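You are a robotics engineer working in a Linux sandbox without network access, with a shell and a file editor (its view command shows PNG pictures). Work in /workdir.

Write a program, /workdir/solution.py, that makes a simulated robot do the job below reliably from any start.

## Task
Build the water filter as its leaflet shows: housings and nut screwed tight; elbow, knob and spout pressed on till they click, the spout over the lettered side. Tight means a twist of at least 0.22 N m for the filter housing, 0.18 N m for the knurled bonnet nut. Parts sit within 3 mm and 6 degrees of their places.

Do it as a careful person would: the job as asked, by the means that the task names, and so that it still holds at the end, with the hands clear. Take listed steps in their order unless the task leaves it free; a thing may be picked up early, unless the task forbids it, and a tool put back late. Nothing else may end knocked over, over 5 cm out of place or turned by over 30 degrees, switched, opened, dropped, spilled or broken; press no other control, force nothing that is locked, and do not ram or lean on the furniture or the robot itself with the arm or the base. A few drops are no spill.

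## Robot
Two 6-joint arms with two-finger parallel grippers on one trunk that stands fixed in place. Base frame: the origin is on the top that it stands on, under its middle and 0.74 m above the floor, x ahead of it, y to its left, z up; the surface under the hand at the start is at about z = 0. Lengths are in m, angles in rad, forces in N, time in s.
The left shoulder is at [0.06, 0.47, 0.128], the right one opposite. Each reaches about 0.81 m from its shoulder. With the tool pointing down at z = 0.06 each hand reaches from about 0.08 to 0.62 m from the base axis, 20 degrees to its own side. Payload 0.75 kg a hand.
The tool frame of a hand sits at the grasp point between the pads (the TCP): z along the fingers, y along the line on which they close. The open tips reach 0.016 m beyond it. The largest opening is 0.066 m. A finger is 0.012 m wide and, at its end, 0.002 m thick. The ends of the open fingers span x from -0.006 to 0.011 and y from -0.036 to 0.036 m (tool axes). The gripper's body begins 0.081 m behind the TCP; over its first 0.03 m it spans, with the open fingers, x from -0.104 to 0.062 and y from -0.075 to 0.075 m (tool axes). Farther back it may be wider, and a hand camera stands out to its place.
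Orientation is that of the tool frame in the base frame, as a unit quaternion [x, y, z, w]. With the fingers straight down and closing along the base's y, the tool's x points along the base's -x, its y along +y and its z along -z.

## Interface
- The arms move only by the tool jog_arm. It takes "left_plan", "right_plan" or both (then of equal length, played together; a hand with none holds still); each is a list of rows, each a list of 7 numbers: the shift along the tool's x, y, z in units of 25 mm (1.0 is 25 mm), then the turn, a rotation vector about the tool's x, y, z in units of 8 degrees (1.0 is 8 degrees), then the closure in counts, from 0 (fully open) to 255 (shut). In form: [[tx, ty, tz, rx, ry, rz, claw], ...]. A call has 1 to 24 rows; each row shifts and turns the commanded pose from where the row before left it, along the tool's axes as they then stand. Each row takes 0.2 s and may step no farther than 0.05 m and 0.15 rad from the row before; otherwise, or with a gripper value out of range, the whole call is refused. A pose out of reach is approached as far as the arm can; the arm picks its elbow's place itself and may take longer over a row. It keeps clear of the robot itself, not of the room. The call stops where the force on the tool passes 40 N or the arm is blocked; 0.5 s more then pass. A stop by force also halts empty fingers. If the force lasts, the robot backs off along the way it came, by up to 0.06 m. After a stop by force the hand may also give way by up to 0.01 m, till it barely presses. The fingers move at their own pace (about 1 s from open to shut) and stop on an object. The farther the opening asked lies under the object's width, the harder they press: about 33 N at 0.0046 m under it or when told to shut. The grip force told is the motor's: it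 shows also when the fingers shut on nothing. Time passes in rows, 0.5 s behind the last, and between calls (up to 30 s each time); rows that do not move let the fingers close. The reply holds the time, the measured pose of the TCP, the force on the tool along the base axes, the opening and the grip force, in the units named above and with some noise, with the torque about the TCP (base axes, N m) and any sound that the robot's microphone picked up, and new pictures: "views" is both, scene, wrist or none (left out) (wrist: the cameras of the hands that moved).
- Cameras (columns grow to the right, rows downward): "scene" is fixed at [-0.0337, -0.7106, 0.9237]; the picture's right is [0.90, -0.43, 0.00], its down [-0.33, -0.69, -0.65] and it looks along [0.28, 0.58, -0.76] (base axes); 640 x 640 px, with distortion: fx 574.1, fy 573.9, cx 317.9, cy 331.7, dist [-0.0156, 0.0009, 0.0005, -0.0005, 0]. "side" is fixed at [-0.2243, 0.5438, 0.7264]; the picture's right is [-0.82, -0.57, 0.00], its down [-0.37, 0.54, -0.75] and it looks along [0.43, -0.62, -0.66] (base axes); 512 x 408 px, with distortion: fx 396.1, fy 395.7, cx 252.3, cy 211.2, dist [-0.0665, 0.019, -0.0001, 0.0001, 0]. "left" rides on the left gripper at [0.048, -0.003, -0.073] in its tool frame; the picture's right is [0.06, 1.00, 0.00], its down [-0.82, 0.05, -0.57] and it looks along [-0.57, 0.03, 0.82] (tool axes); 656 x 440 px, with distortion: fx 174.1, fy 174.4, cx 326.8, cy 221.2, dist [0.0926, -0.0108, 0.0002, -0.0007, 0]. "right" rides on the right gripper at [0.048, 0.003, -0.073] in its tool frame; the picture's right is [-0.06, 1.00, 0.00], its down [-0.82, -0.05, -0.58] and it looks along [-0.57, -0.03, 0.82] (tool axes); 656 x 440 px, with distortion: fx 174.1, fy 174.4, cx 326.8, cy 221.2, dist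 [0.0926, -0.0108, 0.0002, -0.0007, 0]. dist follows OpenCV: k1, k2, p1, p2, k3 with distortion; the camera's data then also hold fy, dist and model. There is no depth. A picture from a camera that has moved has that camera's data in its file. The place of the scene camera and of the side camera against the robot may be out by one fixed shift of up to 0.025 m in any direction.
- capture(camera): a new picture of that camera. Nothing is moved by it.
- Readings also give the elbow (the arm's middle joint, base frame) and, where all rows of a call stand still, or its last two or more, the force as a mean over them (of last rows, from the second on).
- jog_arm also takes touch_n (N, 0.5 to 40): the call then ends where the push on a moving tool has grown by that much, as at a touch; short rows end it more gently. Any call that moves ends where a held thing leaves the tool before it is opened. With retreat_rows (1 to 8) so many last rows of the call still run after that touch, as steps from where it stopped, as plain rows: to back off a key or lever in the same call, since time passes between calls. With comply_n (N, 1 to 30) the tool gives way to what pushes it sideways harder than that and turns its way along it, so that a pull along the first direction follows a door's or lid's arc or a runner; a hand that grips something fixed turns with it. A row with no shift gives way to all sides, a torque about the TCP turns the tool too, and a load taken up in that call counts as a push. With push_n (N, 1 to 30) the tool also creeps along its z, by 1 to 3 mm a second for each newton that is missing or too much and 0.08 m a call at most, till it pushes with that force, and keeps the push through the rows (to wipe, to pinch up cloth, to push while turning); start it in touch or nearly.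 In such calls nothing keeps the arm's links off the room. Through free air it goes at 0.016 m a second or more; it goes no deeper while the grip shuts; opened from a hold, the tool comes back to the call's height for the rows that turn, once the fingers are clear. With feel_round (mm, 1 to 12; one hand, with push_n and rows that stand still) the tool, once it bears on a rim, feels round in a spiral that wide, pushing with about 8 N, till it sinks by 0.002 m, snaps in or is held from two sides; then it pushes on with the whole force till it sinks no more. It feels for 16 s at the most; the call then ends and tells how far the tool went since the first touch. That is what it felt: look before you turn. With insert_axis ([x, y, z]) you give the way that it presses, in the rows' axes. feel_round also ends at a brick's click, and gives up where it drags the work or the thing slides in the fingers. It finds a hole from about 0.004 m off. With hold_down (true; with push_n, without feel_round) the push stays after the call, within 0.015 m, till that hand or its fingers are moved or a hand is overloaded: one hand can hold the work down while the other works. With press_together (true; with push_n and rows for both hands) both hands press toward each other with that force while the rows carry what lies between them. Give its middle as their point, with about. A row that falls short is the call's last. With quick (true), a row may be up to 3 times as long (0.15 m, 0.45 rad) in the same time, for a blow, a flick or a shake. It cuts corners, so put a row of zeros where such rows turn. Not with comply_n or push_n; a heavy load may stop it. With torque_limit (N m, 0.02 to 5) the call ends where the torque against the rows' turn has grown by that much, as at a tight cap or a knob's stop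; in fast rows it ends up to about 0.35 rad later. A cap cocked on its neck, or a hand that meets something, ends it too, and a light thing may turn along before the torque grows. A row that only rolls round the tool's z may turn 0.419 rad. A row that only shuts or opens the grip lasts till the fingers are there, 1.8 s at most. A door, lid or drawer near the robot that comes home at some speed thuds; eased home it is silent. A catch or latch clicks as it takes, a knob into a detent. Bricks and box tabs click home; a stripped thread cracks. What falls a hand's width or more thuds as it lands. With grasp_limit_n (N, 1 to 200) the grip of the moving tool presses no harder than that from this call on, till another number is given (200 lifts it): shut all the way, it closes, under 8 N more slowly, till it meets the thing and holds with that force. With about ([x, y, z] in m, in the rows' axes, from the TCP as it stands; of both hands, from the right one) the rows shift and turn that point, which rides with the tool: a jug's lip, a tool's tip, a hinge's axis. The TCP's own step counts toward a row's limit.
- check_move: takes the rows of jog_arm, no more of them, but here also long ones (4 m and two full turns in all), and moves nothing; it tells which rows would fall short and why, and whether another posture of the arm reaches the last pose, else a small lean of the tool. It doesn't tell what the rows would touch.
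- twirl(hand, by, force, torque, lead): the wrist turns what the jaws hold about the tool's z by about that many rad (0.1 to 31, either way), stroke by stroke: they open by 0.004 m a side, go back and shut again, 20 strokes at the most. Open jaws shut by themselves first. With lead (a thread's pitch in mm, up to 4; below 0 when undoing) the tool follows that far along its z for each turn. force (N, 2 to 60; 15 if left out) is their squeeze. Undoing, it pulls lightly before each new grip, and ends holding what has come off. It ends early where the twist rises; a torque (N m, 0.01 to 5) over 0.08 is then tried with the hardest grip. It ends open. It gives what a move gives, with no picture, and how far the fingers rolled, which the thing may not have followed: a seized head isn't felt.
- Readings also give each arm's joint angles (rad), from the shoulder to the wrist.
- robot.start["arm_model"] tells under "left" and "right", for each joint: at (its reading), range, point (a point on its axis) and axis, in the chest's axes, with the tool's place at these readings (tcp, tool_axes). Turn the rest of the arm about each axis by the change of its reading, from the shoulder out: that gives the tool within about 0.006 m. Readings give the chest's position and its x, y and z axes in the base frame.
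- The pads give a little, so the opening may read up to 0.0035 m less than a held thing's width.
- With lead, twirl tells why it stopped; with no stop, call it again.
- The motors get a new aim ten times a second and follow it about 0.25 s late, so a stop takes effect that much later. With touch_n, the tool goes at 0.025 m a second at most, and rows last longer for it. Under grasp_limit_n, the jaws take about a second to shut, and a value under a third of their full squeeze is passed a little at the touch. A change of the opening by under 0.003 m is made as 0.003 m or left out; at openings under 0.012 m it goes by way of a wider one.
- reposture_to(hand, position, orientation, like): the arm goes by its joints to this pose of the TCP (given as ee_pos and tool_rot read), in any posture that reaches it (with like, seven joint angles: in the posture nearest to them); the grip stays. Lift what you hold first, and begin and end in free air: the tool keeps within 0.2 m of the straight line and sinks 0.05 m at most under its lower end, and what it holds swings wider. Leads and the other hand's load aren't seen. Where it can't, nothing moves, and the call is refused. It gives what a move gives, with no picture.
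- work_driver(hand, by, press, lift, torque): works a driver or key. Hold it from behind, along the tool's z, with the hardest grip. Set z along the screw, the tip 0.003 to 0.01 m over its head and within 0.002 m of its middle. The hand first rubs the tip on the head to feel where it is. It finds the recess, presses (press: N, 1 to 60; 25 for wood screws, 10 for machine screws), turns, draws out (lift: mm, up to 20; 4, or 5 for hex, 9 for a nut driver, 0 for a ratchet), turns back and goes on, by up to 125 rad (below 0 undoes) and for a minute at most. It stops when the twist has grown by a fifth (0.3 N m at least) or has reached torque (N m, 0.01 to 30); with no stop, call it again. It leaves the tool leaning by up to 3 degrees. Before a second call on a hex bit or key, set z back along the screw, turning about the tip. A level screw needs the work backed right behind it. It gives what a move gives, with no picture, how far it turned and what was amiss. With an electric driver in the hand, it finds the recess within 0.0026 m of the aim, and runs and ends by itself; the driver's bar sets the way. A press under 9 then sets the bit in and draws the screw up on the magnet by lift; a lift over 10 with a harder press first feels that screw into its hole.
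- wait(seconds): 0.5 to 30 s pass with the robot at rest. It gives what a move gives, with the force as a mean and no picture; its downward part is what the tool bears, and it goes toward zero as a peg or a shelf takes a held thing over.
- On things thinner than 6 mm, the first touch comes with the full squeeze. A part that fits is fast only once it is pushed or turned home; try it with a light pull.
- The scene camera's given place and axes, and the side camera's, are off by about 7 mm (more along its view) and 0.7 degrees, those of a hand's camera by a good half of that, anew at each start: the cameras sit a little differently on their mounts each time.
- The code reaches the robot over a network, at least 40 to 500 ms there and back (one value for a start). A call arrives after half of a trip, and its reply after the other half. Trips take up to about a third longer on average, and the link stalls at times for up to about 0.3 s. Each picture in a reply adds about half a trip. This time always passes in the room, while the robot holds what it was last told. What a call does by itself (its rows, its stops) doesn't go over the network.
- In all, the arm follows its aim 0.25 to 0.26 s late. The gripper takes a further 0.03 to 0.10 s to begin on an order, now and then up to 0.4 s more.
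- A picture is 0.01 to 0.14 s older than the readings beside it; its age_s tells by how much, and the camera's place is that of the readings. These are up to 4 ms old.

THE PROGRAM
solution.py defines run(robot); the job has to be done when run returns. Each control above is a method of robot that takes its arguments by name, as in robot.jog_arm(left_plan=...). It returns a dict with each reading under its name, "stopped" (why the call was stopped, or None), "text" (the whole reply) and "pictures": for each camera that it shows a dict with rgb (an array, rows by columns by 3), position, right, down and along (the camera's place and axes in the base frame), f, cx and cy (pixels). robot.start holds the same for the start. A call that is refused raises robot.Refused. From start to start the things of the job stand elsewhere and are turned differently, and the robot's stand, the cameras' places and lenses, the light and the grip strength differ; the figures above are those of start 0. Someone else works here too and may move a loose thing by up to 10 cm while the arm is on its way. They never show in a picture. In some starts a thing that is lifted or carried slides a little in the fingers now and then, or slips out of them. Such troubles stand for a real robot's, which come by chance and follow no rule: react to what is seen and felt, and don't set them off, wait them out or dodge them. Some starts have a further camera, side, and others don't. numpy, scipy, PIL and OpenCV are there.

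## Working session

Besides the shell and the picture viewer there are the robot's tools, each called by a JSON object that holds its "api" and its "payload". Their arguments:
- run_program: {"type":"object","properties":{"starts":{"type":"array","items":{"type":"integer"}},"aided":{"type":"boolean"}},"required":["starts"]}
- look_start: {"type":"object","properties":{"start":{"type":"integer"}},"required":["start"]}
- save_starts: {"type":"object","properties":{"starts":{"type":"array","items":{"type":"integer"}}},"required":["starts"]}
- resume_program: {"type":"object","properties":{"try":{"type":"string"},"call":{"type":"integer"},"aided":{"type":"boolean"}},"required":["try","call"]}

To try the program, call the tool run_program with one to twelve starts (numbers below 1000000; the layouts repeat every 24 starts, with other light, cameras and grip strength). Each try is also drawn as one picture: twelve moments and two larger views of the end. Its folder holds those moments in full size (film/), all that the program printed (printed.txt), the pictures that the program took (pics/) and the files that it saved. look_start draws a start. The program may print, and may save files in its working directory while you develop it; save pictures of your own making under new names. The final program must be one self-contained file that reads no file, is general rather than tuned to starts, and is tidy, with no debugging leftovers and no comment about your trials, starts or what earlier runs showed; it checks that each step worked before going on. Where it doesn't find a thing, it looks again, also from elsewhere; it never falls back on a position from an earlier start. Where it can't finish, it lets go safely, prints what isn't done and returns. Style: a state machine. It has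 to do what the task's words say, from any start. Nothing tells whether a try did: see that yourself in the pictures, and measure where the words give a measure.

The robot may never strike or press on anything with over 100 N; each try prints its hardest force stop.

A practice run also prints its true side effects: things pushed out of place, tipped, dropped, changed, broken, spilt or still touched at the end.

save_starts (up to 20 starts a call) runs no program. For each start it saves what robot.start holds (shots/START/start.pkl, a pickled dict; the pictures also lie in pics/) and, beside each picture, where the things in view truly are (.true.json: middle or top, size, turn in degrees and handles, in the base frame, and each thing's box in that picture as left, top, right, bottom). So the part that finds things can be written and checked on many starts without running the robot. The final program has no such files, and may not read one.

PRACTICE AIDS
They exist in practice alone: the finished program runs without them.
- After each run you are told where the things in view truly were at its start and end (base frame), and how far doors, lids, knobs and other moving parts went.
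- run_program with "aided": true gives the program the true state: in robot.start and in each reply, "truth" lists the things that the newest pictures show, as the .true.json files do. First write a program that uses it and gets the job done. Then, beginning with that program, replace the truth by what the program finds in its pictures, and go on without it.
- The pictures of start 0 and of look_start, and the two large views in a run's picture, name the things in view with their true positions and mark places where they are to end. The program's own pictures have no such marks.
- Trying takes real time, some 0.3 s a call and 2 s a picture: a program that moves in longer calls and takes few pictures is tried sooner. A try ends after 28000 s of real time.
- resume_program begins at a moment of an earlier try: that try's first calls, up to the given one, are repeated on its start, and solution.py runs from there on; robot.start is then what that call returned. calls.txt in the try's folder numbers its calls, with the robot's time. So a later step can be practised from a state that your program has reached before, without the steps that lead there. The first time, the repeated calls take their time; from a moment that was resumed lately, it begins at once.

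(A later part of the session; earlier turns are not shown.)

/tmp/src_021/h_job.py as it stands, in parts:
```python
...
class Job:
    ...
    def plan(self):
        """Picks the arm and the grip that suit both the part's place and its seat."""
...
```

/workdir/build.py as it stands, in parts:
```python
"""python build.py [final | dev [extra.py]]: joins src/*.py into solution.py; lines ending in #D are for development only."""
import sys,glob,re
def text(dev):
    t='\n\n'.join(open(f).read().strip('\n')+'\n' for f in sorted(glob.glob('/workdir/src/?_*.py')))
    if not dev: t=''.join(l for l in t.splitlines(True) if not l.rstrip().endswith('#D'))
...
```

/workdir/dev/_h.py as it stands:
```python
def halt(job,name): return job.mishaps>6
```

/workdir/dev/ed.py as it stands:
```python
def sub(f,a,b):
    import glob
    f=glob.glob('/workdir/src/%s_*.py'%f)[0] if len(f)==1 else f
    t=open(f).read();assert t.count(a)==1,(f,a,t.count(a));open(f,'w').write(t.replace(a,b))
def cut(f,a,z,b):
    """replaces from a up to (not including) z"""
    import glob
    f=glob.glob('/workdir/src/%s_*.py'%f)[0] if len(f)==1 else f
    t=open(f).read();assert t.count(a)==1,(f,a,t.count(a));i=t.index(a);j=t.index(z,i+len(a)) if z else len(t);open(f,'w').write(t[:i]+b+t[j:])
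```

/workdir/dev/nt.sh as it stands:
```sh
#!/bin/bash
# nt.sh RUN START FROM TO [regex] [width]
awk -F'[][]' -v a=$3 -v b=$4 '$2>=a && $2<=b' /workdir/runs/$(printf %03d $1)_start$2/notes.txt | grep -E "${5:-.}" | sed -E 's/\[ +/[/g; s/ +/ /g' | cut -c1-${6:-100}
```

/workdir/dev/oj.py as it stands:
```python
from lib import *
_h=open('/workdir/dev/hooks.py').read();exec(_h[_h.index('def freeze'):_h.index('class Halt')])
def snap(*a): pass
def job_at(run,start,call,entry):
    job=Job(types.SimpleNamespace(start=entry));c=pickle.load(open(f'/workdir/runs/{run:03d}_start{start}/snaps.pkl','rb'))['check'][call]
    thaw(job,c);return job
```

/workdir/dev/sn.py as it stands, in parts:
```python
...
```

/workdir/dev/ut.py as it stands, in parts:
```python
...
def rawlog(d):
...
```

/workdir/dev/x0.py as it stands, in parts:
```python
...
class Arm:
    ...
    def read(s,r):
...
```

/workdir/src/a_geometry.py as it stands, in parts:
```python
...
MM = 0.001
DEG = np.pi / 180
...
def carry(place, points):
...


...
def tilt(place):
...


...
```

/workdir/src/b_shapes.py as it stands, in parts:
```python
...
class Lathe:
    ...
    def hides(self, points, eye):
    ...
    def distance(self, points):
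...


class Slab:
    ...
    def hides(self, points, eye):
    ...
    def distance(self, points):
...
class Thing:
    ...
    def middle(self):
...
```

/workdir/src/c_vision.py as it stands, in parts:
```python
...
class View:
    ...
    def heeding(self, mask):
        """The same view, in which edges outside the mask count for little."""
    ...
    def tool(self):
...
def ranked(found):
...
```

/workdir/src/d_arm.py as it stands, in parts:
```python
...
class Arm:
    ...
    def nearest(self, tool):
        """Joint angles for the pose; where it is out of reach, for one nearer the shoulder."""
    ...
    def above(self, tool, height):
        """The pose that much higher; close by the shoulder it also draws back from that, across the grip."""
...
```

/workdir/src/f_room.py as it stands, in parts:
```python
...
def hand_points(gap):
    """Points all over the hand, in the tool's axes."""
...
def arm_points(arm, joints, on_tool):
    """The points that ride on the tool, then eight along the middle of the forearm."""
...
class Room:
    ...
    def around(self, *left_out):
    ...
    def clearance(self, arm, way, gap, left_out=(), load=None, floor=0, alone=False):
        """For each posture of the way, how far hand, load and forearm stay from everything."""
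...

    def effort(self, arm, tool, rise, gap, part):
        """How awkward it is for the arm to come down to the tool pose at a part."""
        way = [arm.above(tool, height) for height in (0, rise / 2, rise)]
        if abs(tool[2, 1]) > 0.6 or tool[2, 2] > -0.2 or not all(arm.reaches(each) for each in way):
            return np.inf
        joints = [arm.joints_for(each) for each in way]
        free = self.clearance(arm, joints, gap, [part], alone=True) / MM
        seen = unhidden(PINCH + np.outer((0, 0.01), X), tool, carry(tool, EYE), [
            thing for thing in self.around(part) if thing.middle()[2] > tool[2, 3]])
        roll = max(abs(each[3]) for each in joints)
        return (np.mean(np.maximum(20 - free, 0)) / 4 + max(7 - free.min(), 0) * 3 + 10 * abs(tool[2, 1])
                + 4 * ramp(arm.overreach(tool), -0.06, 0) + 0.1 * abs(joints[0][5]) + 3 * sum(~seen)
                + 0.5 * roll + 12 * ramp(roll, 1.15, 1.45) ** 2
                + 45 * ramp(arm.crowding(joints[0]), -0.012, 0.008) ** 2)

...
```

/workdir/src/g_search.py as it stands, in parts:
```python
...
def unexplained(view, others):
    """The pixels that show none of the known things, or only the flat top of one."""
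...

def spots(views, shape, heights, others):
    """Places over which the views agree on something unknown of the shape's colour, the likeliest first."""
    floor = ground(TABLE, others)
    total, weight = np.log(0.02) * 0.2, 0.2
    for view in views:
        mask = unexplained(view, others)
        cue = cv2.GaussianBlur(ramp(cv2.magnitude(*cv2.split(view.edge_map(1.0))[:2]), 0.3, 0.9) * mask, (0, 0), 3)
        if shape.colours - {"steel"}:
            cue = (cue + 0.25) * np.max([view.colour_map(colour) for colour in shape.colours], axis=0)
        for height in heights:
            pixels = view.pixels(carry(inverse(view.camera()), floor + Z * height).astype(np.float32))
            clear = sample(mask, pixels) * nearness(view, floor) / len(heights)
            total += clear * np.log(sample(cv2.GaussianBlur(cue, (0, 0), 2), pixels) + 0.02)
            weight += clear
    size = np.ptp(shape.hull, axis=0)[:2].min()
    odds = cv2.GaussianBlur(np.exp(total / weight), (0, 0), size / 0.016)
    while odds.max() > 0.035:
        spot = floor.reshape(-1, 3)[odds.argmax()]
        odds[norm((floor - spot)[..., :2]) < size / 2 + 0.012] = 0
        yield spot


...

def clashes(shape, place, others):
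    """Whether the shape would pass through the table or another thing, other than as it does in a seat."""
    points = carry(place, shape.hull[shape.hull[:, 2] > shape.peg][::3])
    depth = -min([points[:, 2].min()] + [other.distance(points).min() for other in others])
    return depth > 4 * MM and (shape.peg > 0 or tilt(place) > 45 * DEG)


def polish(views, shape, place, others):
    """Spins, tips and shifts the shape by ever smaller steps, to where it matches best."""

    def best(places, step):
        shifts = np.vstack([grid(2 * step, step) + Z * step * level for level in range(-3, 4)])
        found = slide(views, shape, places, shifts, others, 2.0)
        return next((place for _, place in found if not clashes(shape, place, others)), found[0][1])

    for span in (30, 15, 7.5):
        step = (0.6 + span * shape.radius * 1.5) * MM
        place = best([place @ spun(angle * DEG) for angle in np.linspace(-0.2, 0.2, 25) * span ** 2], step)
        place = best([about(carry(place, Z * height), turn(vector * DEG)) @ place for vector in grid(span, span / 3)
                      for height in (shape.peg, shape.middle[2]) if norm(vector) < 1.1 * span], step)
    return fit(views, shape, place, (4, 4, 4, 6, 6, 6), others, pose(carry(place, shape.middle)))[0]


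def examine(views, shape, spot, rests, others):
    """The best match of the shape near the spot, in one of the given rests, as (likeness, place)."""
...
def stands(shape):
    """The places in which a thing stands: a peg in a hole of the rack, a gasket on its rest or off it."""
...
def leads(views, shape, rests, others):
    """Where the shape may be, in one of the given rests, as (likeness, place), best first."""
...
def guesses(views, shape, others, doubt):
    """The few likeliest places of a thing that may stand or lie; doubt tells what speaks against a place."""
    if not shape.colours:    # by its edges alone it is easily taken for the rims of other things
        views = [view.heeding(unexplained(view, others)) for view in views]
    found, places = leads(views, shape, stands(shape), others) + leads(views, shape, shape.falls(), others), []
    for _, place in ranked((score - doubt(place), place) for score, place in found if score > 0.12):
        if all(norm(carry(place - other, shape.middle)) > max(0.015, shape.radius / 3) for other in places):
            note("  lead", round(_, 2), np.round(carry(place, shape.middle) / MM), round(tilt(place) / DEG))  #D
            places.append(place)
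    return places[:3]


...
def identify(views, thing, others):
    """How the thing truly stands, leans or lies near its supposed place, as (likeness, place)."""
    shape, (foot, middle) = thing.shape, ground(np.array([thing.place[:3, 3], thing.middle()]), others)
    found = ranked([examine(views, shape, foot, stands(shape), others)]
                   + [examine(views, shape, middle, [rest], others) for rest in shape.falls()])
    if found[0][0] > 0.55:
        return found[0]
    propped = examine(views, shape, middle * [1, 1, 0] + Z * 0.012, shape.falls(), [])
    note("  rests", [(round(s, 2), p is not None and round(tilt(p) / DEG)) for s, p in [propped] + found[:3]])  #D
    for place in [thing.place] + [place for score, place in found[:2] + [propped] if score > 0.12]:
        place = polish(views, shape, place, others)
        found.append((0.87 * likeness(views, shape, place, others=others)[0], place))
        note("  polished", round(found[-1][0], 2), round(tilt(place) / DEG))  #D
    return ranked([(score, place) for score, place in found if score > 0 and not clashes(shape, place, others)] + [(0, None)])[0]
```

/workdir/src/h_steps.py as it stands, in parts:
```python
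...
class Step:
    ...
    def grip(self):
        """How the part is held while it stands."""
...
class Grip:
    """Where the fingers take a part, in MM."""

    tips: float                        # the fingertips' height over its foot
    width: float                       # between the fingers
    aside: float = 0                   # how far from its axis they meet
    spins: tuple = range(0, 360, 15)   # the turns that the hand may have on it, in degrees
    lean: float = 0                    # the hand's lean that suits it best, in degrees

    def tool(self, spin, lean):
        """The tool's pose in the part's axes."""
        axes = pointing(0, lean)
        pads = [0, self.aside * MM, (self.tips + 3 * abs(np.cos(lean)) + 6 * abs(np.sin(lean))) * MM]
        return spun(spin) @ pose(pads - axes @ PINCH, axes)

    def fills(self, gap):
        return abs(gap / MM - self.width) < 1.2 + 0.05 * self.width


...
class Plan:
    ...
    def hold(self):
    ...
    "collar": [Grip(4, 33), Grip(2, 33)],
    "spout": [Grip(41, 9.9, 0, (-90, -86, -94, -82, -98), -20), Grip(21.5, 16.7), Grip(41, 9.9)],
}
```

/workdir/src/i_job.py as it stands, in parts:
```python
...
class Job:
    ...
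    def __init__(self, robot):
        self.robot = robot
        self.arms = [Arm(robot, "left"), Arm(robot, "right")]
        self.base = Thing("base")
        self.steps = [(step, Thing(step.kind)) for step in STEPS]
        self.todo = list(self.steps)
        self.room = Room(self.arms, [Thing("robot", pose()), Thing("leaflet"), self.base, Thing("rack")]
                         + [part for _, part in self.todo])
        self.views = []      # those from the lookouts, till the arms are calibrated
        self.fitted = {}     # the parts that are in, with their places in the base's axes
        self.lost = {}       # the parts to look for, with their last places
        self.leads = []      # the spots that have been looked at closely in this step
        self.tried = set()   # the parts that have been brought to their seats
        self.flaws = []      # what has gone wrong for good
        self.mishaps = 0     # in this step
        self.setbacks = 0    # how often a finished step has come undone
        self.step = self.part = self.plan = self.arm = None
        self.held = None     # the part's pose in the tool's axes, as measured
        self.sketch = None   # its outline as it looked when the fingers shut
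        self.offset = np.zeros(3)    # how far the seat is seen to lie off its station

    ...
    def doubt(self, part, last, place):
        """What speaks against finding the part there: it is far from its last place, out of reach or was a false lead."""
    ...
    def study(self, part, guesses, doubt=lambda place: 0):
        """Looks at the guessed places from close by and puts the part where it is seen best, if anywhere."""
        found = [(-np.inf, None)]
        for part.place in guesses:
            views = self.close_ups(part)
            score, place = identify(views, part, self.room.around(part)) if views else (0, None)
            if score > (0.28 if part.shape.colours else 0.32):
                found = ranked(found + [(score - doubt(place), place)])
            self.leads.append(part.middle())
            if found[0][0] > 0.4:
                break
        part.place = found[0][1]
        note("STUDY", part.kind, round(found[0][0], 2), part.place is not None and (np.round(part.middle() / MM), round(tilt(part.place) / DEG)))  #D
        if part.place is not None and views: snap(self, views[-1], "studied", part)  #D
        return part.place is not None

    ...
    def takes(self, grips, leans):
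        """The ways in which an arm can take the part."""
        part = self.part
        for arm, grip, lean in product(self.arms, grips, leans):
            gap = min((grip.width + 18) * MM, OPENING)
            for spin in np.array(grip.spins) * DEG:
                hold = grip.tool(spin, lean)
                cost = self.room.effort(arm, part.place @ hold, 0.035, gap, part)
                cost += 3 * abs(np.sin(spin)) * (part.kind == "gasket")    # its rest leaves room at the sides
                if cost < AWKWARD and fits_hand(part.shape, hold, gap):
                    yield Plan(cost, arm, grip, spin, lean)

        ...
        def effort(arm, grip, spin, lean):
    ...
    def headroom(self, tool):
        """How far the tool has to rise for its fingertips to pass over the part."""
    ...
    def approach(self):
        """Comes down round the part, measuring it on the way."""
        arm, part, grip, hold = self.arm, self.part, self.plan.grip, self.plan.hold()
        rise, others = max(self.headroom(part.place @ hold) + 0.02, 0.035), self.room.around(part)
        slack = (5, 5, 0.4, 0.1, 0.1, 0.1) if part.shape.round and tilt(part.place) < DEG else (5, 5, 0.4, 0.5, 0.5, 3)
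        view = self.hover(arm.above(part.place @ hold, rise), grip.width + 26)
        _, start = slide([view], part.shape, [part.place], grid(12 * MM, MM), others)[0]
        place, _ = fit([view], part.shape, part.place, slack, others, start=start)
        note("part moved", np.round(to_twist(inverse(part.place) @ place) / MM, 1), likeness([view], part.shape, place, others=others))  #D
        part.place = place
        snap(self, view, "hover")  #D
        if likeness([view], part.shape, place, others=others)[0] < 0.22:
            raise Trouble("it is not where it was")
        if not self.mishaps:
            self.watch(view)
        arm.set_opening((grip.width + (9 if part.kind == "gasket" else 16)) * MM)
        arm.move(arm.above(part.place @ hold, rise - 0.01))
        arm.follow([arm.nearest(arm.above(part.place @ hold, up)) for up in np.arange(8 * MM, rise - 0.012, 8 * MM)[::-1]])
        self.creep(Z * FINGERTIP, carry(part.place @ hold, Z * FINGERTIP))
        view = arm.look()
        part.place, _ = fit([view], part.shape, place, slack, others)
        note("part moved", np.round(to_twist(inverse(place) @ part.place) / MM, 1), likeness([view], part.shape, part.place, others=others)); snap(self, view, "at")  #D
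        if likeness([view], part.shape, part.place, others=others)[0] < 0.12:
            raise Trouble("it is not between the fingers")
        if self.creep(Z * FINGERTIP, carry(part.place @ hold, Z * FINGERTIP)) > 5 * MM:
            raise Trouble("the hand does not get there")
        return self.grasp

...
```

{"api": "resume_program", "payload": {"try": "037_start108", "call": 981, "aided": true}}

```text
start 108: the program ran to its end; ended at 3333 s after 443 calls; force stops 3, the hardest at 48 N; side effects: none; picture: runs/046_start108/film.png
truly, at the start (base frame, m): filter base middle [0.18, -0.042, 0.028], turned -79.0 degrees; green check valve middle [0.048, 0.157, 0.006], turned -60.0 degrees; red gasket middle [0.112, 0.324, 0.014], turned -60.0 degrees; pleated sediment cartridge middle [0.234, 0.188, 0.043], turned -91.0 degrees; cartridge stopper middle [0.226, -0.398, 0.024], turned -90.0 degrees; red gasket middle [0.158, 0.244, 0.014], turned -60.0 degrees; carbon cartridge middle [0.354, 0.167, 0.043], turned -86.0 degrees; cartridge stopper middle [0.225, -0.448, 0.024], turned -90.0 degrees; brass valve core middle [0.092, -0.36, 0.023], turned -64.0 degrees; spout collar middle [0.025, -0.217, 0.008], turned -66.0 degrees; inlet elbow middle [0.226, -0.33, 0.029], turned -90.0 degrees; filter housing middle [0.365, 0.065, 0.065], turned -113.0 degrees; filter housing middle [0.408, 0.291, 0.065], turned -124.0 degrees; knurled bonnet nut middle [0.272, -0.249, 0.007], turned -113.0 degrees; blue tap knob middle [0.345, -0.292, 0.012], turned -107.0 degrees; gooseneck spout middle [0.199, -0.506, 0.072], turned -91.0 degrees
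truly, at the end (base frame, m): filter base middle [0.18, -0.042, 0.028], turned -79.0 degrees; red gasket middle [0.165, 0.033, 0.033], turned -172.0 degrees; pleated sediment cartridge middle [0.166, 0.033, 0.087], turned 160.0 degrees; cartridge stopper middle [0.182, -0.05, 0.131], turned -94.0 degrees; red gasket middle [0.181, -0.051, 0.032], turned 6.0 degrees; carbon cartridge middle [0.182, -0.05, 0.087], turned -105.0 degrees; cartridge stopper middle [0.166, 0.033, 0.131], turned 86.0 degrees; spout collar middle [0.204, -0.17, 0.038], turned 162.0 degrees; inlet elbow middle [0.153, 0.097, 0.061], turned -78.0 degrees; filter housing middle [0.182, -0.051, 0.1], turned -170.0 degrees; filter housing middle [0.165, 0.033, 0.1], turned 109.0 degrees; knurled bonnet nut middle [0.194, -0.115, 0.05], turned -106.0 degrees; blue tap knob middle [0.194, -0.114, 0.078], turned -51.0 degrees; gooseneck spout middle [0.169, -0.155, 0.027], turned -109.0 degrees; water filter leaflet middle [0.53, -0.425, 0.133], turned -94.0 degrees; gasket rest middle [0.13, 0.286, 0.006], turned -64.0 degrees
spout, approach: stopped in row 4 (right hand): the force on the tool passed its limit at 
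spout, approach: stopped in row 4 (right hand): the force on the tool passed its limit at 
spout, approach: stopped in row 3 (right hand): the force on the tool passed its limit at 
spout, approach: it is not where it was
spout, approach: it is not where it was
spout, scrutinise: it is not where it was
```

```bash
cd /workdir; dev/nt.sh 46 108 952 2000 "lead|STUDY|PLAN|TROUBLE|INSPECT|== (search|set_down|regard|push)|TRUE (shut|near|free|down)|hold|  end" 130 | head -70
```

```text
[981] == search spout t 1676.0 real 1 cpu 0 MB 99
[994] lead 0.28 [184. 183. 20.] 60
[994] lead 0.17 [174. -148. 40.] 94
[994] lead 0.08 [500. -209. 30.] 98
[994] lead 0.07 [279. -444. 72.] 0
[994] lead 0.04 [504. -187. 11.] 94
[1041] STUDY spout 0.34 (array([172., -153., 26.]), 99)
[1051] STUDY spout 0.37 (array([173., -153., 27.]), 99)
[1053] PLAN spout right 23.1 leeway 16.0 tips 41 lean 30 yaws -12 -48 rest False
[1058] TROUBLE stopped in row 4 (right hand): the force on the tool passed its limit at 42 N (the readings are from after the stop
[1064] == search spout t 2005.9 real 557 cpu 209 MB 231
[1074] lead 0.02 [176. -149. 40.] 94
[1074] lead -0.02 [499. -196. 20.] 60
[1074] lead -0.07 [567. -167. 20.] 60
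[1074] lead -0.08 [535. -182. 10.] 94
[1124] STUDY spout 0.24 (array([173., -153., 26.]), 99)
[1134] STUDY spout 0.36 (array([173., -152., 26.]), 99)
[1136] PLAN spout right 23.6 leeway 16.0 tips 41 lean 30 yaws -13 -48 rest False
[1141] TROUBLE stopped in row 4 (right hand): the force on the tool passed its limit at 48 N (the readings are from after the stop
[1147] == search spout t 2323.0 real 1093 cpu 418 MB 239
[1157] lead 0.07 [235. -393. 42.] 60
[1157] lead 0.03 [173. -114. 40.] 94
[1157] lead -0.06 [498. -196. 20.] 60
[1157] lead -0.1 [185. -150. 31.] 98
[1157] lead -0.12 [567. -167. 20.] 60
[1157] lead -0.14 [535. -182. 11.] 94
[1199] STUDY spout 0.11 (array([173., -152., 27.]), 99)
[1209] STUDY spout 0.36 (array([172., -152., 27.]), 99)
[1211] PLAN spout right 25.1 leeway 16.0 tips 41 lean -45 yaws 154 117 rest False
[1217] TROUBLE stopped in row 3 (right hand): the force on the tool passed its limit at 47 N (the readings are from after the stop
[1223] == search spout t 2629.8 real 1659 cpu 675 MB 241
[1238] lead 0.28 [116. 212. 11.] 94
[1238] lead -0.03 [173. -114. 40.] 94
[1238] lead -0.12 [498. -196. 20.] 60
[1238] lead -0.17 [512. -178. 11.] 94
[1238] lead -0.21 [185. -152. 31.] 98
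[1282] STUDY spout 0.29 (array([435., -275., 30.]), 106)
[1295] STUDY spout 0.38 (array([440., -281., 13.]), 90)
[1297] PLAN spout right 35.9 leeway 16.0 tips 41 lean -45 yaws 110 117 rest False
[1302] TROUBLE it is not where it was
[1308] == search spout t 2952.7 real 2155 cpu 887 MB 242
[1322] lead 0.27 [423. -595. 20.] 60
[1322] lead 0.19 [406. -686. 11.] 94
[1322] lead 0.17 [262. -262. 42.] 60
[1322] lead 0.15 [191. -522. 33.] 94
[1322] lead 0.13 [241. -651. 11.] 94
[1322] lead -0.27 [156. -152. 20.] 60
[1337] STUDY spout 0.41 (array([454., -522., 20.]), 60)
[1349] STUDY spout 0.35 (array([454., -569., 11.]), 94)
[1351] PLAN spout right 42.3 leeway 16.0 tips 41 lean 38 yaws 93 -63 rest False
[1354] TROUBLE it is not where it was
[1360] == search spout t 3097.0 real 2373 cpu 962 MB 243
[1371] lead 0.18 [382. -697. 30.] 98
[1371] lead 0.13 [232. -292. 52.] 98
[1371] lead 0.11 [320. -636. 30.] 98
[1371] lead 0.11 [355. -680. 11.] 94
[1371] lead 0.04 [268. -391. 32.] 94
[1412] STUDY spout 0.33 (array([466., -562., 69.]), 80)
[1424] STUDY spout -inf False
[1424] TROUBLE it is not where it was
```

```bash
cd /workdir/dev && export OMP_NUM_THREADS=1 OPENBLAS_NUM_THREADS=1 && ./nt.sh 46 108 1053 1058 . 200; python - <<'E'
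from oj import *
L=rawlog('/workdir/runs/046_start108')
for n0,n1 in((1053,1058),(1211,1217)):
  j=job_at(46,108,n0,L[0]);a=j.arm;hold=j.plan.hold();goal=j.part.place@hold
  print('goal',goal[:3,3]/MM,'tool y.z',goal[2,1])
  for i in range(n0+1,n1+1):
    e=L[i-981]
    if e['tag']!='jog_arm': continue
    a.read(e);pts=arm_points(a,a.joints,hand_points(a.gap))
    print(i,np.round((a.tool()-goal)[:3,3]/MM,1),a.gap,a.force,a.torque,{t.kind:round(t.distance(pts[:-8]).min()/MM,1) for t in j.room.around() if t.distance(pts[:-8]).min()<.02})
  for h in np.arange(0,.06,.008):
    pts=arm_points(a,a.nearest(a.above(goal,h)),hand_points(.026));print('   ',h,{t.kind:round(t.distance(pts[:-8]).min()/MM,1) for t in j.room.around() if t.distance(pts[:-8]).min()<.02})
E
python sn.py 46 108 'hover' 2 500 3
```

```text
[1053] PLAN spout right 23.1 leeway 16.0 tips 41 lean 30 yaws -12 -48 rest False
[1053] == approach spout t None real 509 cpu 209 MB 231
[1055] travel 46 margin 2 ends [47. -0.]
[1056] SAID stops so far: 1, the hardest at 40 N
[1057] SAID stops so far: 1, the hardest at 40 N
[1057] part moved [-0.7 -1.6 -8.7 -5.1 -2.7 0.9] [0.456]
[1057] TRUE hover [108.8 -32.4 27. ] [-0.015, 0.069] yaw -30.0 tilt 98 | mine [112.4 -22.6 25.9] 99 | base [0.18, -0.042] -79.0
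[1058] SAID stops so far: 2, the hardest at 42 N | stopped in row 4 (right hand): the force on the tool passed its limit at 42 N (the readings are from after the stop); the commanded pose is now the m
[1058] TROUBLE stopped in row 4 (right hand): the force on the tool passed its limit at 42 N (the readings are from after the stop); the commanded pose is now the measured one
[1058] == recover spout t 1999.9 real 535 cpu 209 MB 231
goal [ 178.032 -136.017   46.859] tool y.z 0.04660834416850233
1056 [ 28.6 -43.2 139.3] 0.0356 [ 3.5 10.7  2.1] [-0.3   0.17 -0.19] {}
1057 [ 0.7  3.8 54.1] 0.0353 [-1.6 -0.7 23.4] [ 0.33 -0.07 -0.09] {'housing': np.float64(19.9), 'valve core': np.float64(13.9), 'knob': np.float64(0.9)}
1058 [ 1.1  7.  54.4] 0.0263 [ 1.8 -4.5  2. ] [0.11 0.3  0.1 ] {'valve core': np.float64(14.3), 'knob': np.float64(1.3)}
    0.0 {'base': np.float64(-1.4), 'valve core': np.float64(1.7), 'bonnet nut': np.float64(-4.0), 'knob': np.float64(6.7), 'collar': np.float64(1.8), 'spout': np.float64(5.5)}
    0.008 {'base': np.float64(-1.4), 'valve core': np.float64(2.6), 'bonnet nut': np.float64(-4.7), 'knob': np.float64(1.6), 'collar': np.float64(3.7), 'spout': np.float64(6.9)}
    0.016 {'base': np.float64(-1.3), 'valve core': np.float64(2.7), 'bonnet nut': np.float64(-5.9), 'knob': np.float64(-2.6), 'collar': np.float64(6.4), 'spout': np.float64(8.8)}
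    0.024 {'base': np.float64(6.5), 'valve core': np.float64(6.0), 'bonnet nut': np.float64(2.0), 'knob': np.float64(-5.0), 'collar': np.float64(12.6), 'spout': np.float64(13.5)}
    0.032 {'base': np.float64(14.5), 'valve core': np.float64(6.8), 'bonnet nut': np.float64(10.0), 'knob': np.float64(-4.4), 'spout': np.float64(19.9)}
    0.04 {'valve core': np.float64(6.9), 'bonnet nut': np.float64(18.0), 'knob': np.float64(-4.1)}
    0.048 {'valve core': np.float64(9.5), 'knob': np.float64(-4.0)}
    0.056 {'valve core': np.float64(16.1), 'knob': np.float64(1.5)}
goal [ 176.76  -137.876   46.121] tool y.z -0.3133801132855076
1215 [-0.7  3.7 47.7] 0.0357 [-0.1  2.2  7.7] [-0.04 -0.26 -0.31] {'valve core': np.float64(11.7), 'knob': np.float64(-2.5)}
1216 [ 0.6  7.5 48.4] 0.0265 [-5.1 -1.4 23.6] [ 0.18 -0.32 -0.31] {'valve core': np.float64(11.1), 'knob': np.float64(-2.8)}
1217 [ 0.1  7.6 48.1] 0.0261 [ 1.2 -3.6  0.8] [0.16 0.21 0.25] {'valve core': np.float64(11.4), 'knob': np.float64(-2.5)}
    0.0 {'base': np.float64(-1.9), 'valve core': np.float64(3.0), 'bonnet nut': np.float64(-3.1), 'knob': np.float64(2.6), 'collar': np.float64(2.4), 'spout': np.float64(5.3)}
    0.008 {'base': np.float64(-1.1), 'valve core': np.float64(2.9), 'bonnet nut': np.float64(-6.1), 'knob': np.float64(2.1), 'collar': np.float64(2.4), 'spout': np.float64(5.5)}
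    0.016 {'base': np.float64(1.1), 'valve core': np.float64(3.6), 'bonnet nut': np.float64(-3.7), 'knob': np.float64(-2.3), 'collar': np.float64(6.6), 'spout': np.float64(6.3)}
    0.024 {'base': np.float64(8.8), 'valve core': np.float64(7.2), 'bonnet nut': np.float64(4.3), 'knob': np.float64(-2.9), 'collar': np.float64(11.4), 'spout': np.float64(10.9)}
    0.032 {'base': np.float64(16.8), 'valve core': np.float64(7.2), 'bonnet nut': np.float64(12.3), 'knob': np.float64(-3.7), 'collar': np.float64(17.1), 'spout': np.float64(15.9)}
    0.04 {'valve core': np.float64(7.9), 'knob': np.float64(-3.8)}
    0.048 {'valve core': np.float64(12.2), 'knob': np.float64(-3.2)}
    0.056 {'valve core': np.float64(19.0), 'knob': np.float64(3.8)}
```

View /workdir/view/a.png

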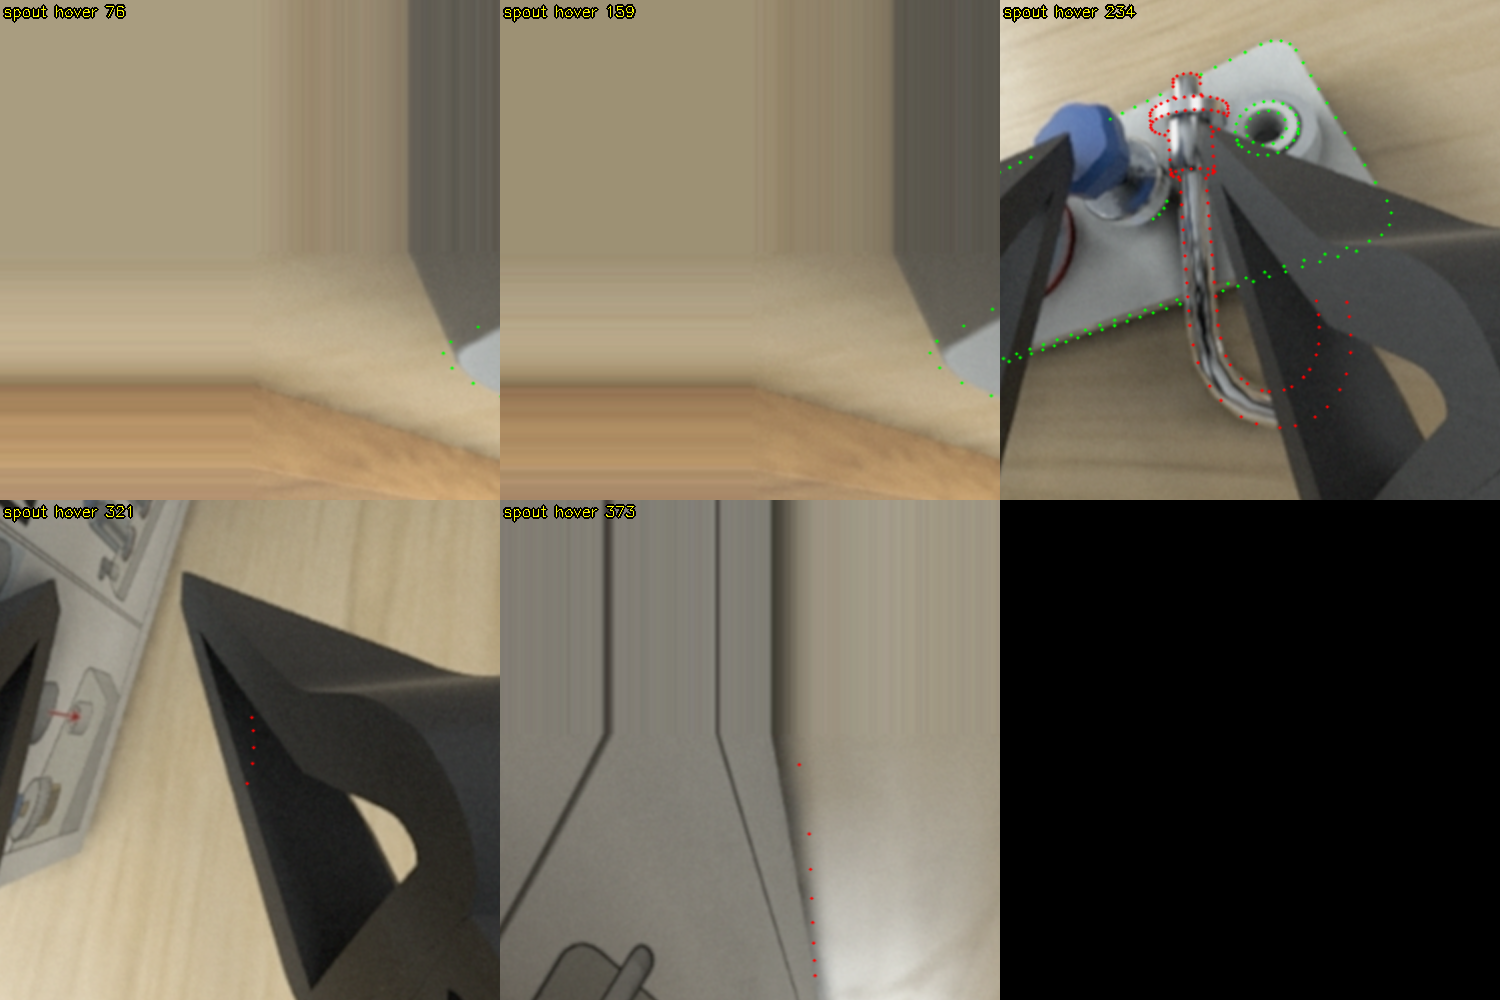

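```bash
cd /workdir/dev && export OMP_NUM_THREADS=1 OPENBLAS_NUM_THREADS=1 && python - <<'E'
from ed import *
cut('g','''def clashes(shape, place, others):''','''def polish(''','''def clashes(shape, place, others):
    """Whether the shape would pass through the table, the leaflet or another thing, other than as it does in a seat."""
    points = carry(place, shape.hull[shape.hull[:, 2] > shape.peg][::3])
    if any(other.kind == "leaflet" and other.hides(points, place[:3, 3] + Z).mean() > 0.1 for other in others):
        return True
    depth = -min([points[:, 2].min()] + [other.distance(points).min() for other in others])
    return depth > 4 * MM and (shape.peg > 0 or tilt(place) > 45 * DEG)


''')
sub('g','''    if not shape.colours:    # by its edges alone it is easily taken for the rims of other things
        views = [view.heeding(unexplained(view, others)) for view in views]
''','''    views = wary(views, shape, others)
''')
sub('g','''def spots(views''','''def wary(views, shape, others):
    """The views with the others' edges muted, if the shape has no colour and so is easily seen in them."""
    return views if shape.colours else [view.heeding(unexplained(view, others)) for view in views]


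def spots(views''')
sub('g','''    found = ranked([examine(views, shape, foot, stands(shape)''','''    views = wary(views, shape, [other for other in others if other.kind == "leaflet"])
    found = ranked([examine(views, shape, foot, stands(shape)''')
sub('f','''    def effort(self, arm, tool, rise, gap, part):
        """How awkward it is for the arm to come down to the tool pose at a part."""''','''    def effort(self, arm, tool, rise, gap, part, caution=3):
        """How awkward it is for the arm to come down to the tool pose at a part."""''')
sub('f','max(7 - free.min(), 0) * 3 +','max(7 - free.min(), 0) * caution +')
sub('i','cost = self.room.effort(arm, part.place @ hold, 0.035, gap, part)','cost = self.room.effort(arm, part.place @ hold, 0.035, gap, part, 3 if part in self.fitted else 8)')
sub('i','''                cost += 3 * abs(np.sin(spin)) * (part.kind == "gasket")    # its rest leaves room at the sides
''','''                cost += grip.cost + 3 * abs(np.sin(spin)) * (part.kind == "gasket")    # its rest leaves room at the sides
''')
sub('h','''    lean: float = 0                    # the hand's lean that suits it best, in degrees
''','''    lean: float = 0                    # the hand's lean that suits it best, in degrees
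    cost: float = 0                    # how much less sure it is than the others
''')
sub('h','''Grip(21.5, 16.7), Grip(41, 9.9)],''','''Grip(21.5, 16.7), Grip(41, 9.9),
              Grip(72, 9.9, cost=12)],''')
sub('i','''                found = ranked(found + [(score - doubt(place), place)])
            self.leads.append(part.middle())
            if found[0][0] > 0.4:''','''                found = ranked(found + [(score - doubt(place), place)])
            else:
                self.leads.append(part.middle())
            if found[0][0] > 0.4:''')
sub('i','# the spots that have been looked at closely in this step','# the spots that have been looked at in vain in this step')
sub('i','''        rise, others = max(self.headroom(part.place @ hold) + 0.02, 0.035), self.room.around(part)
''','''        rises = max(self.headroom(part.place @ hold) + 0.02, 0.035) + np.arange(5) * 0.01
        free = self.room.clearance(arm, [arm.nearest(arm.above(part.place @ hold, up)) for up in rises],
                                   (grip.width + 26) * MM, [part])
        rise, others = rises[np.argmax(free > 0.012)], self.room.around(part)
''')
E
cd .. && python build.py dev dev/_resume.py dev/_h.py
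```

```text
2273 lines
```

{"api": "resume_program", "payload": {"try": "037_start108", "call": 981, "aided": true}}

```text
start 108: the program ran to its end; ended at 2233 s after 181 calls; force stops 0; side effects: none; picture: runs/047_start108/film.png
truly, at the start (base frame, m): filter base middle [0.18, -0.042, 0.028], turned -79.0 degrees; green check valve middle [0.048, 0.157, 0.006], turned -60.0 degrees; red gasket middle [0.112, 0.324, 0.014], turned -60.0 degrees; pleated sediment cartridge middle [0.234, 0.188, 0.043], turned -91.0 degrees; cartridge stopper middle [0.226, -0.398, 0.024], turned -90.0 degrees; red gasket middle [0.158, 0.244, 0.014], turned -60.0 degrees; carbon cartridge middle [0.354, 0.167, 0.043], turned -86.0 degrees; cartridge stopper middle [0.225, -0.448, 0.024], turned -90.0 degrees; brass valve core middle [0.092, -0.36, 0.023], turned -64.0 degrees; spout collar middle [0.025, -0.217, 0.008], turned -66.0 degrees; inlet elbow middle [0.226, -0.33, 0.029], turned -90.0 degrees; filter housing middle [0.365, 0.065, 0.065], turned -113.0 degrees; filter housing middle [0.408, 0.291, 0.065], turned -124.0 degrees; knurled bonnet nut middle [0.272, -0.249, 0.007], turned -113.0 degrees; blue tap knob middle [0.345, -0.292, 0.012], turned -107.0 degrees; gooseneck spout middle [0.199, -0.506, 0.072], turned -91.0 degrees
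truly, at the end (base frame, m): filter base middle [0.18, -0.042, 0.028], turned -79.0 degrees; red gasket middle [0.165, 0.033, 0.033], turned -172.0 degrees; pleated sediment cartridge middle [0.166, 0.033, 0.087], turned 160.0 degrees; cartridge stopper middle [0.182, -0.05, 0.131], turned -94.0 degrees; red gasket middle [0.181, -0.051, 0.032], turned 6.0 degrees; carbon cartridge middle [0.182, -0.05, 0.087], turned -105.0 degrees; cartridge stopper middle [0.166, 0.033, 0.131], turned 86.0 degrees; spout collar middle [0.204, -0.17, 0.038], turned 161.0 degrees; inlet elbow middle [0.153, 0.097, 0.061], turned -78.0 degrees; filter housing middle [0.182, -0.051, 0.1], turned -170.0 degrees; filter housing middle [0.165, 0.033, 0.1], turned 109.0 degrees; knurled bonnet nut middle [0.194, -0.115, 0.05], turned -106.0 degrees; blue tap knob middle [0.194, -0.114, 0.078], turned -50.0 degrees; gooseneck spout middle [0.183, -0.173, 0.096], turned -81.0 degrees; fittings rack middle [0.225, -0.413, 0.011], turned -91.0 degrees; water filter leaflet middle [0.498, -0.422, 0.133], turned -87.0 degrees
The filter is built.
```

```bash
cd /workdir; dev/nt.sh 47 108 952 2000 "STUDY|PLAN|TROUBLE|INSPECT|== (search|set_down|regard|push)|TRUE (shut|near|free|down)|hold|  end" 130 | head -60
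```

```text
[981] == search spout t 1676.0 real 1 cpu 0 MB 99
[1046] STUDY spout 0.35 (array([173., -152., 26.]), 99)
[1056] STUDY spout 0.38 (array([173., -153., 26.]), 99)
[1058] PLAN spout right 18.0 leeway 16.0 tips 72 lean 38 yaws -9 -48 rest False
[1077] TRUE shut [107.8 -32.2 27. ] [-0.015, 0.069] yaw -31.0 tilt 98 | mine [109.1 -28.9 25.4] 100 | base [0.18, -0.042] -79.0
[1082] hold [-0.2 -0.1 -1.7 -0.2 0.2 0.3] [0.23 0.4 ] gap 0.01
[1084] hold [-0.2 -0.2 0.6 -0.3 -0.3 0.3] [0.45 0.41] gap 0.01
[1084] TRUE near [127. -17.6 120. ] [0.055, 0.184] yaw -3.0 tilt 2 | mine [126.8 -17.5 118.9] 0 | base [0.18, -0.042] -79.0
[1094] hold [-0.8 -0.2 1.8 -0.4 -1.7 0.5] [0.36 0.45] gap 0.01
[1096] hold [-1. 0.1 0.6 -0.6 0.1 0.9] [0.44 0.44] gap 0.01
[1096] end 37.2 [-7.6 -7.4 -0.1] [-0.2 0.13 0.09]
[1099] TRUE free [115.6 -18.4 97. ] [0.032, 0.163] yaw -36.0 tilt 2 | mine [130. -20.8 99.1] 0 | base [0.18, -0.042] -79.0
[1108] INSPECT spout 0.45 [0.4 -0.1 1.2 1.1 -1.1 -36.4] at seat 0.26
[1110] PLAN spout right -0.2 leeway 16.0 tips 41 lean -20 yaws 147 -176 rest False
[1118] TRUE shut [115.6 -18.4 97. ] [0.032, 0.163] yaw -37.0 tilt 2 | mine [116.2 -17.6 96.4] 2 | base [0.18, -0.042] -79.0
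[1118] == push_home spout t 2110.8 real 819 cpu 258 MB 248
[1122] TRUE free [130. -23.2 97. ] [0.032, 0.163] yaw -1.0 tilt 2 | mine [130. -20.8 96.9] 1 | base [0.18, -0.042] -79.0
[1132] INSPECT spout 0.49 [-0.1 -0.3 -0.1 0.6 -0.3 0. ] at seat 0.48
[1134] PLAN spout right 0.0 leeway 16.0 tips 41 lean -20 yaws -176 -176 rest False
[1142] TRUE shut [129.8 -24.2 97. ] [0.031, 0.162] yaw -2.0 tilt 2 | mine [129.9 -22. 95.7] 1 | base [0.18, -0.042] -79.0
[1142] == push_home spout t 2173.4 real 931 cpu 281 MB 253
[1150] TRUE free [129.2 -22.1 96. ] [0.032, 0.161] yaw -2.0 tilt 0 | mine [130. -20.8 95.9] 1 | base [0.18, -0.042] -79.0
[1160] INSPECT spout 0.5 [-0.1 -0.4 -1.1 -1.4 -0.1 -1.5] at seat 0.45
```

```bash
cd /workdir && ls && wc -l src/*.py && cat build.py && python build.py final && wc solution.py
```

```text
bak
build.py
dev
pics
runs
shots
solution.py
src
start0
view
    95 src/a_geometry.py
   272 src/b_shapes.py
   233 src/c_vision.py
   227 src/d_arm.py
   107 src/e_calibration.py
   162 src/f_room.py
   195 src/g_search.py
    92 src/h_steps.py
   787 src/i_job.py
  2170 total
"""python build.py [final | dev [extra.py]]: joins src/*.py into solution.py; lines ending in #D are for development only."""
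import sys,glob,re
def text(dev):
    t='\n\n'.join(open(f).read().strip('\n')+'\n' for f in sorted(glob.glob('/workdir/src/?_*.py')))
    if not dev: t=''.join(l for l in t.splitlines(True) if not l.rstrip().endswith('#D'))
    return t
if __name__=='__main__':
    dev=sys.argv[1]!='final';t=text(dev)
    if dev: t+='\n\n'+open('/workdir/dev/hooks.py').read()+''.join('\n'+open(f).read() for f in sys.argv[2:])
    open('/workdir/solution.py','w').write(t);compile(t,'solution.py','exec');print(len(t.splitlines()),'lines')
2144 lines
  2144  13870 109258 solution.py
```

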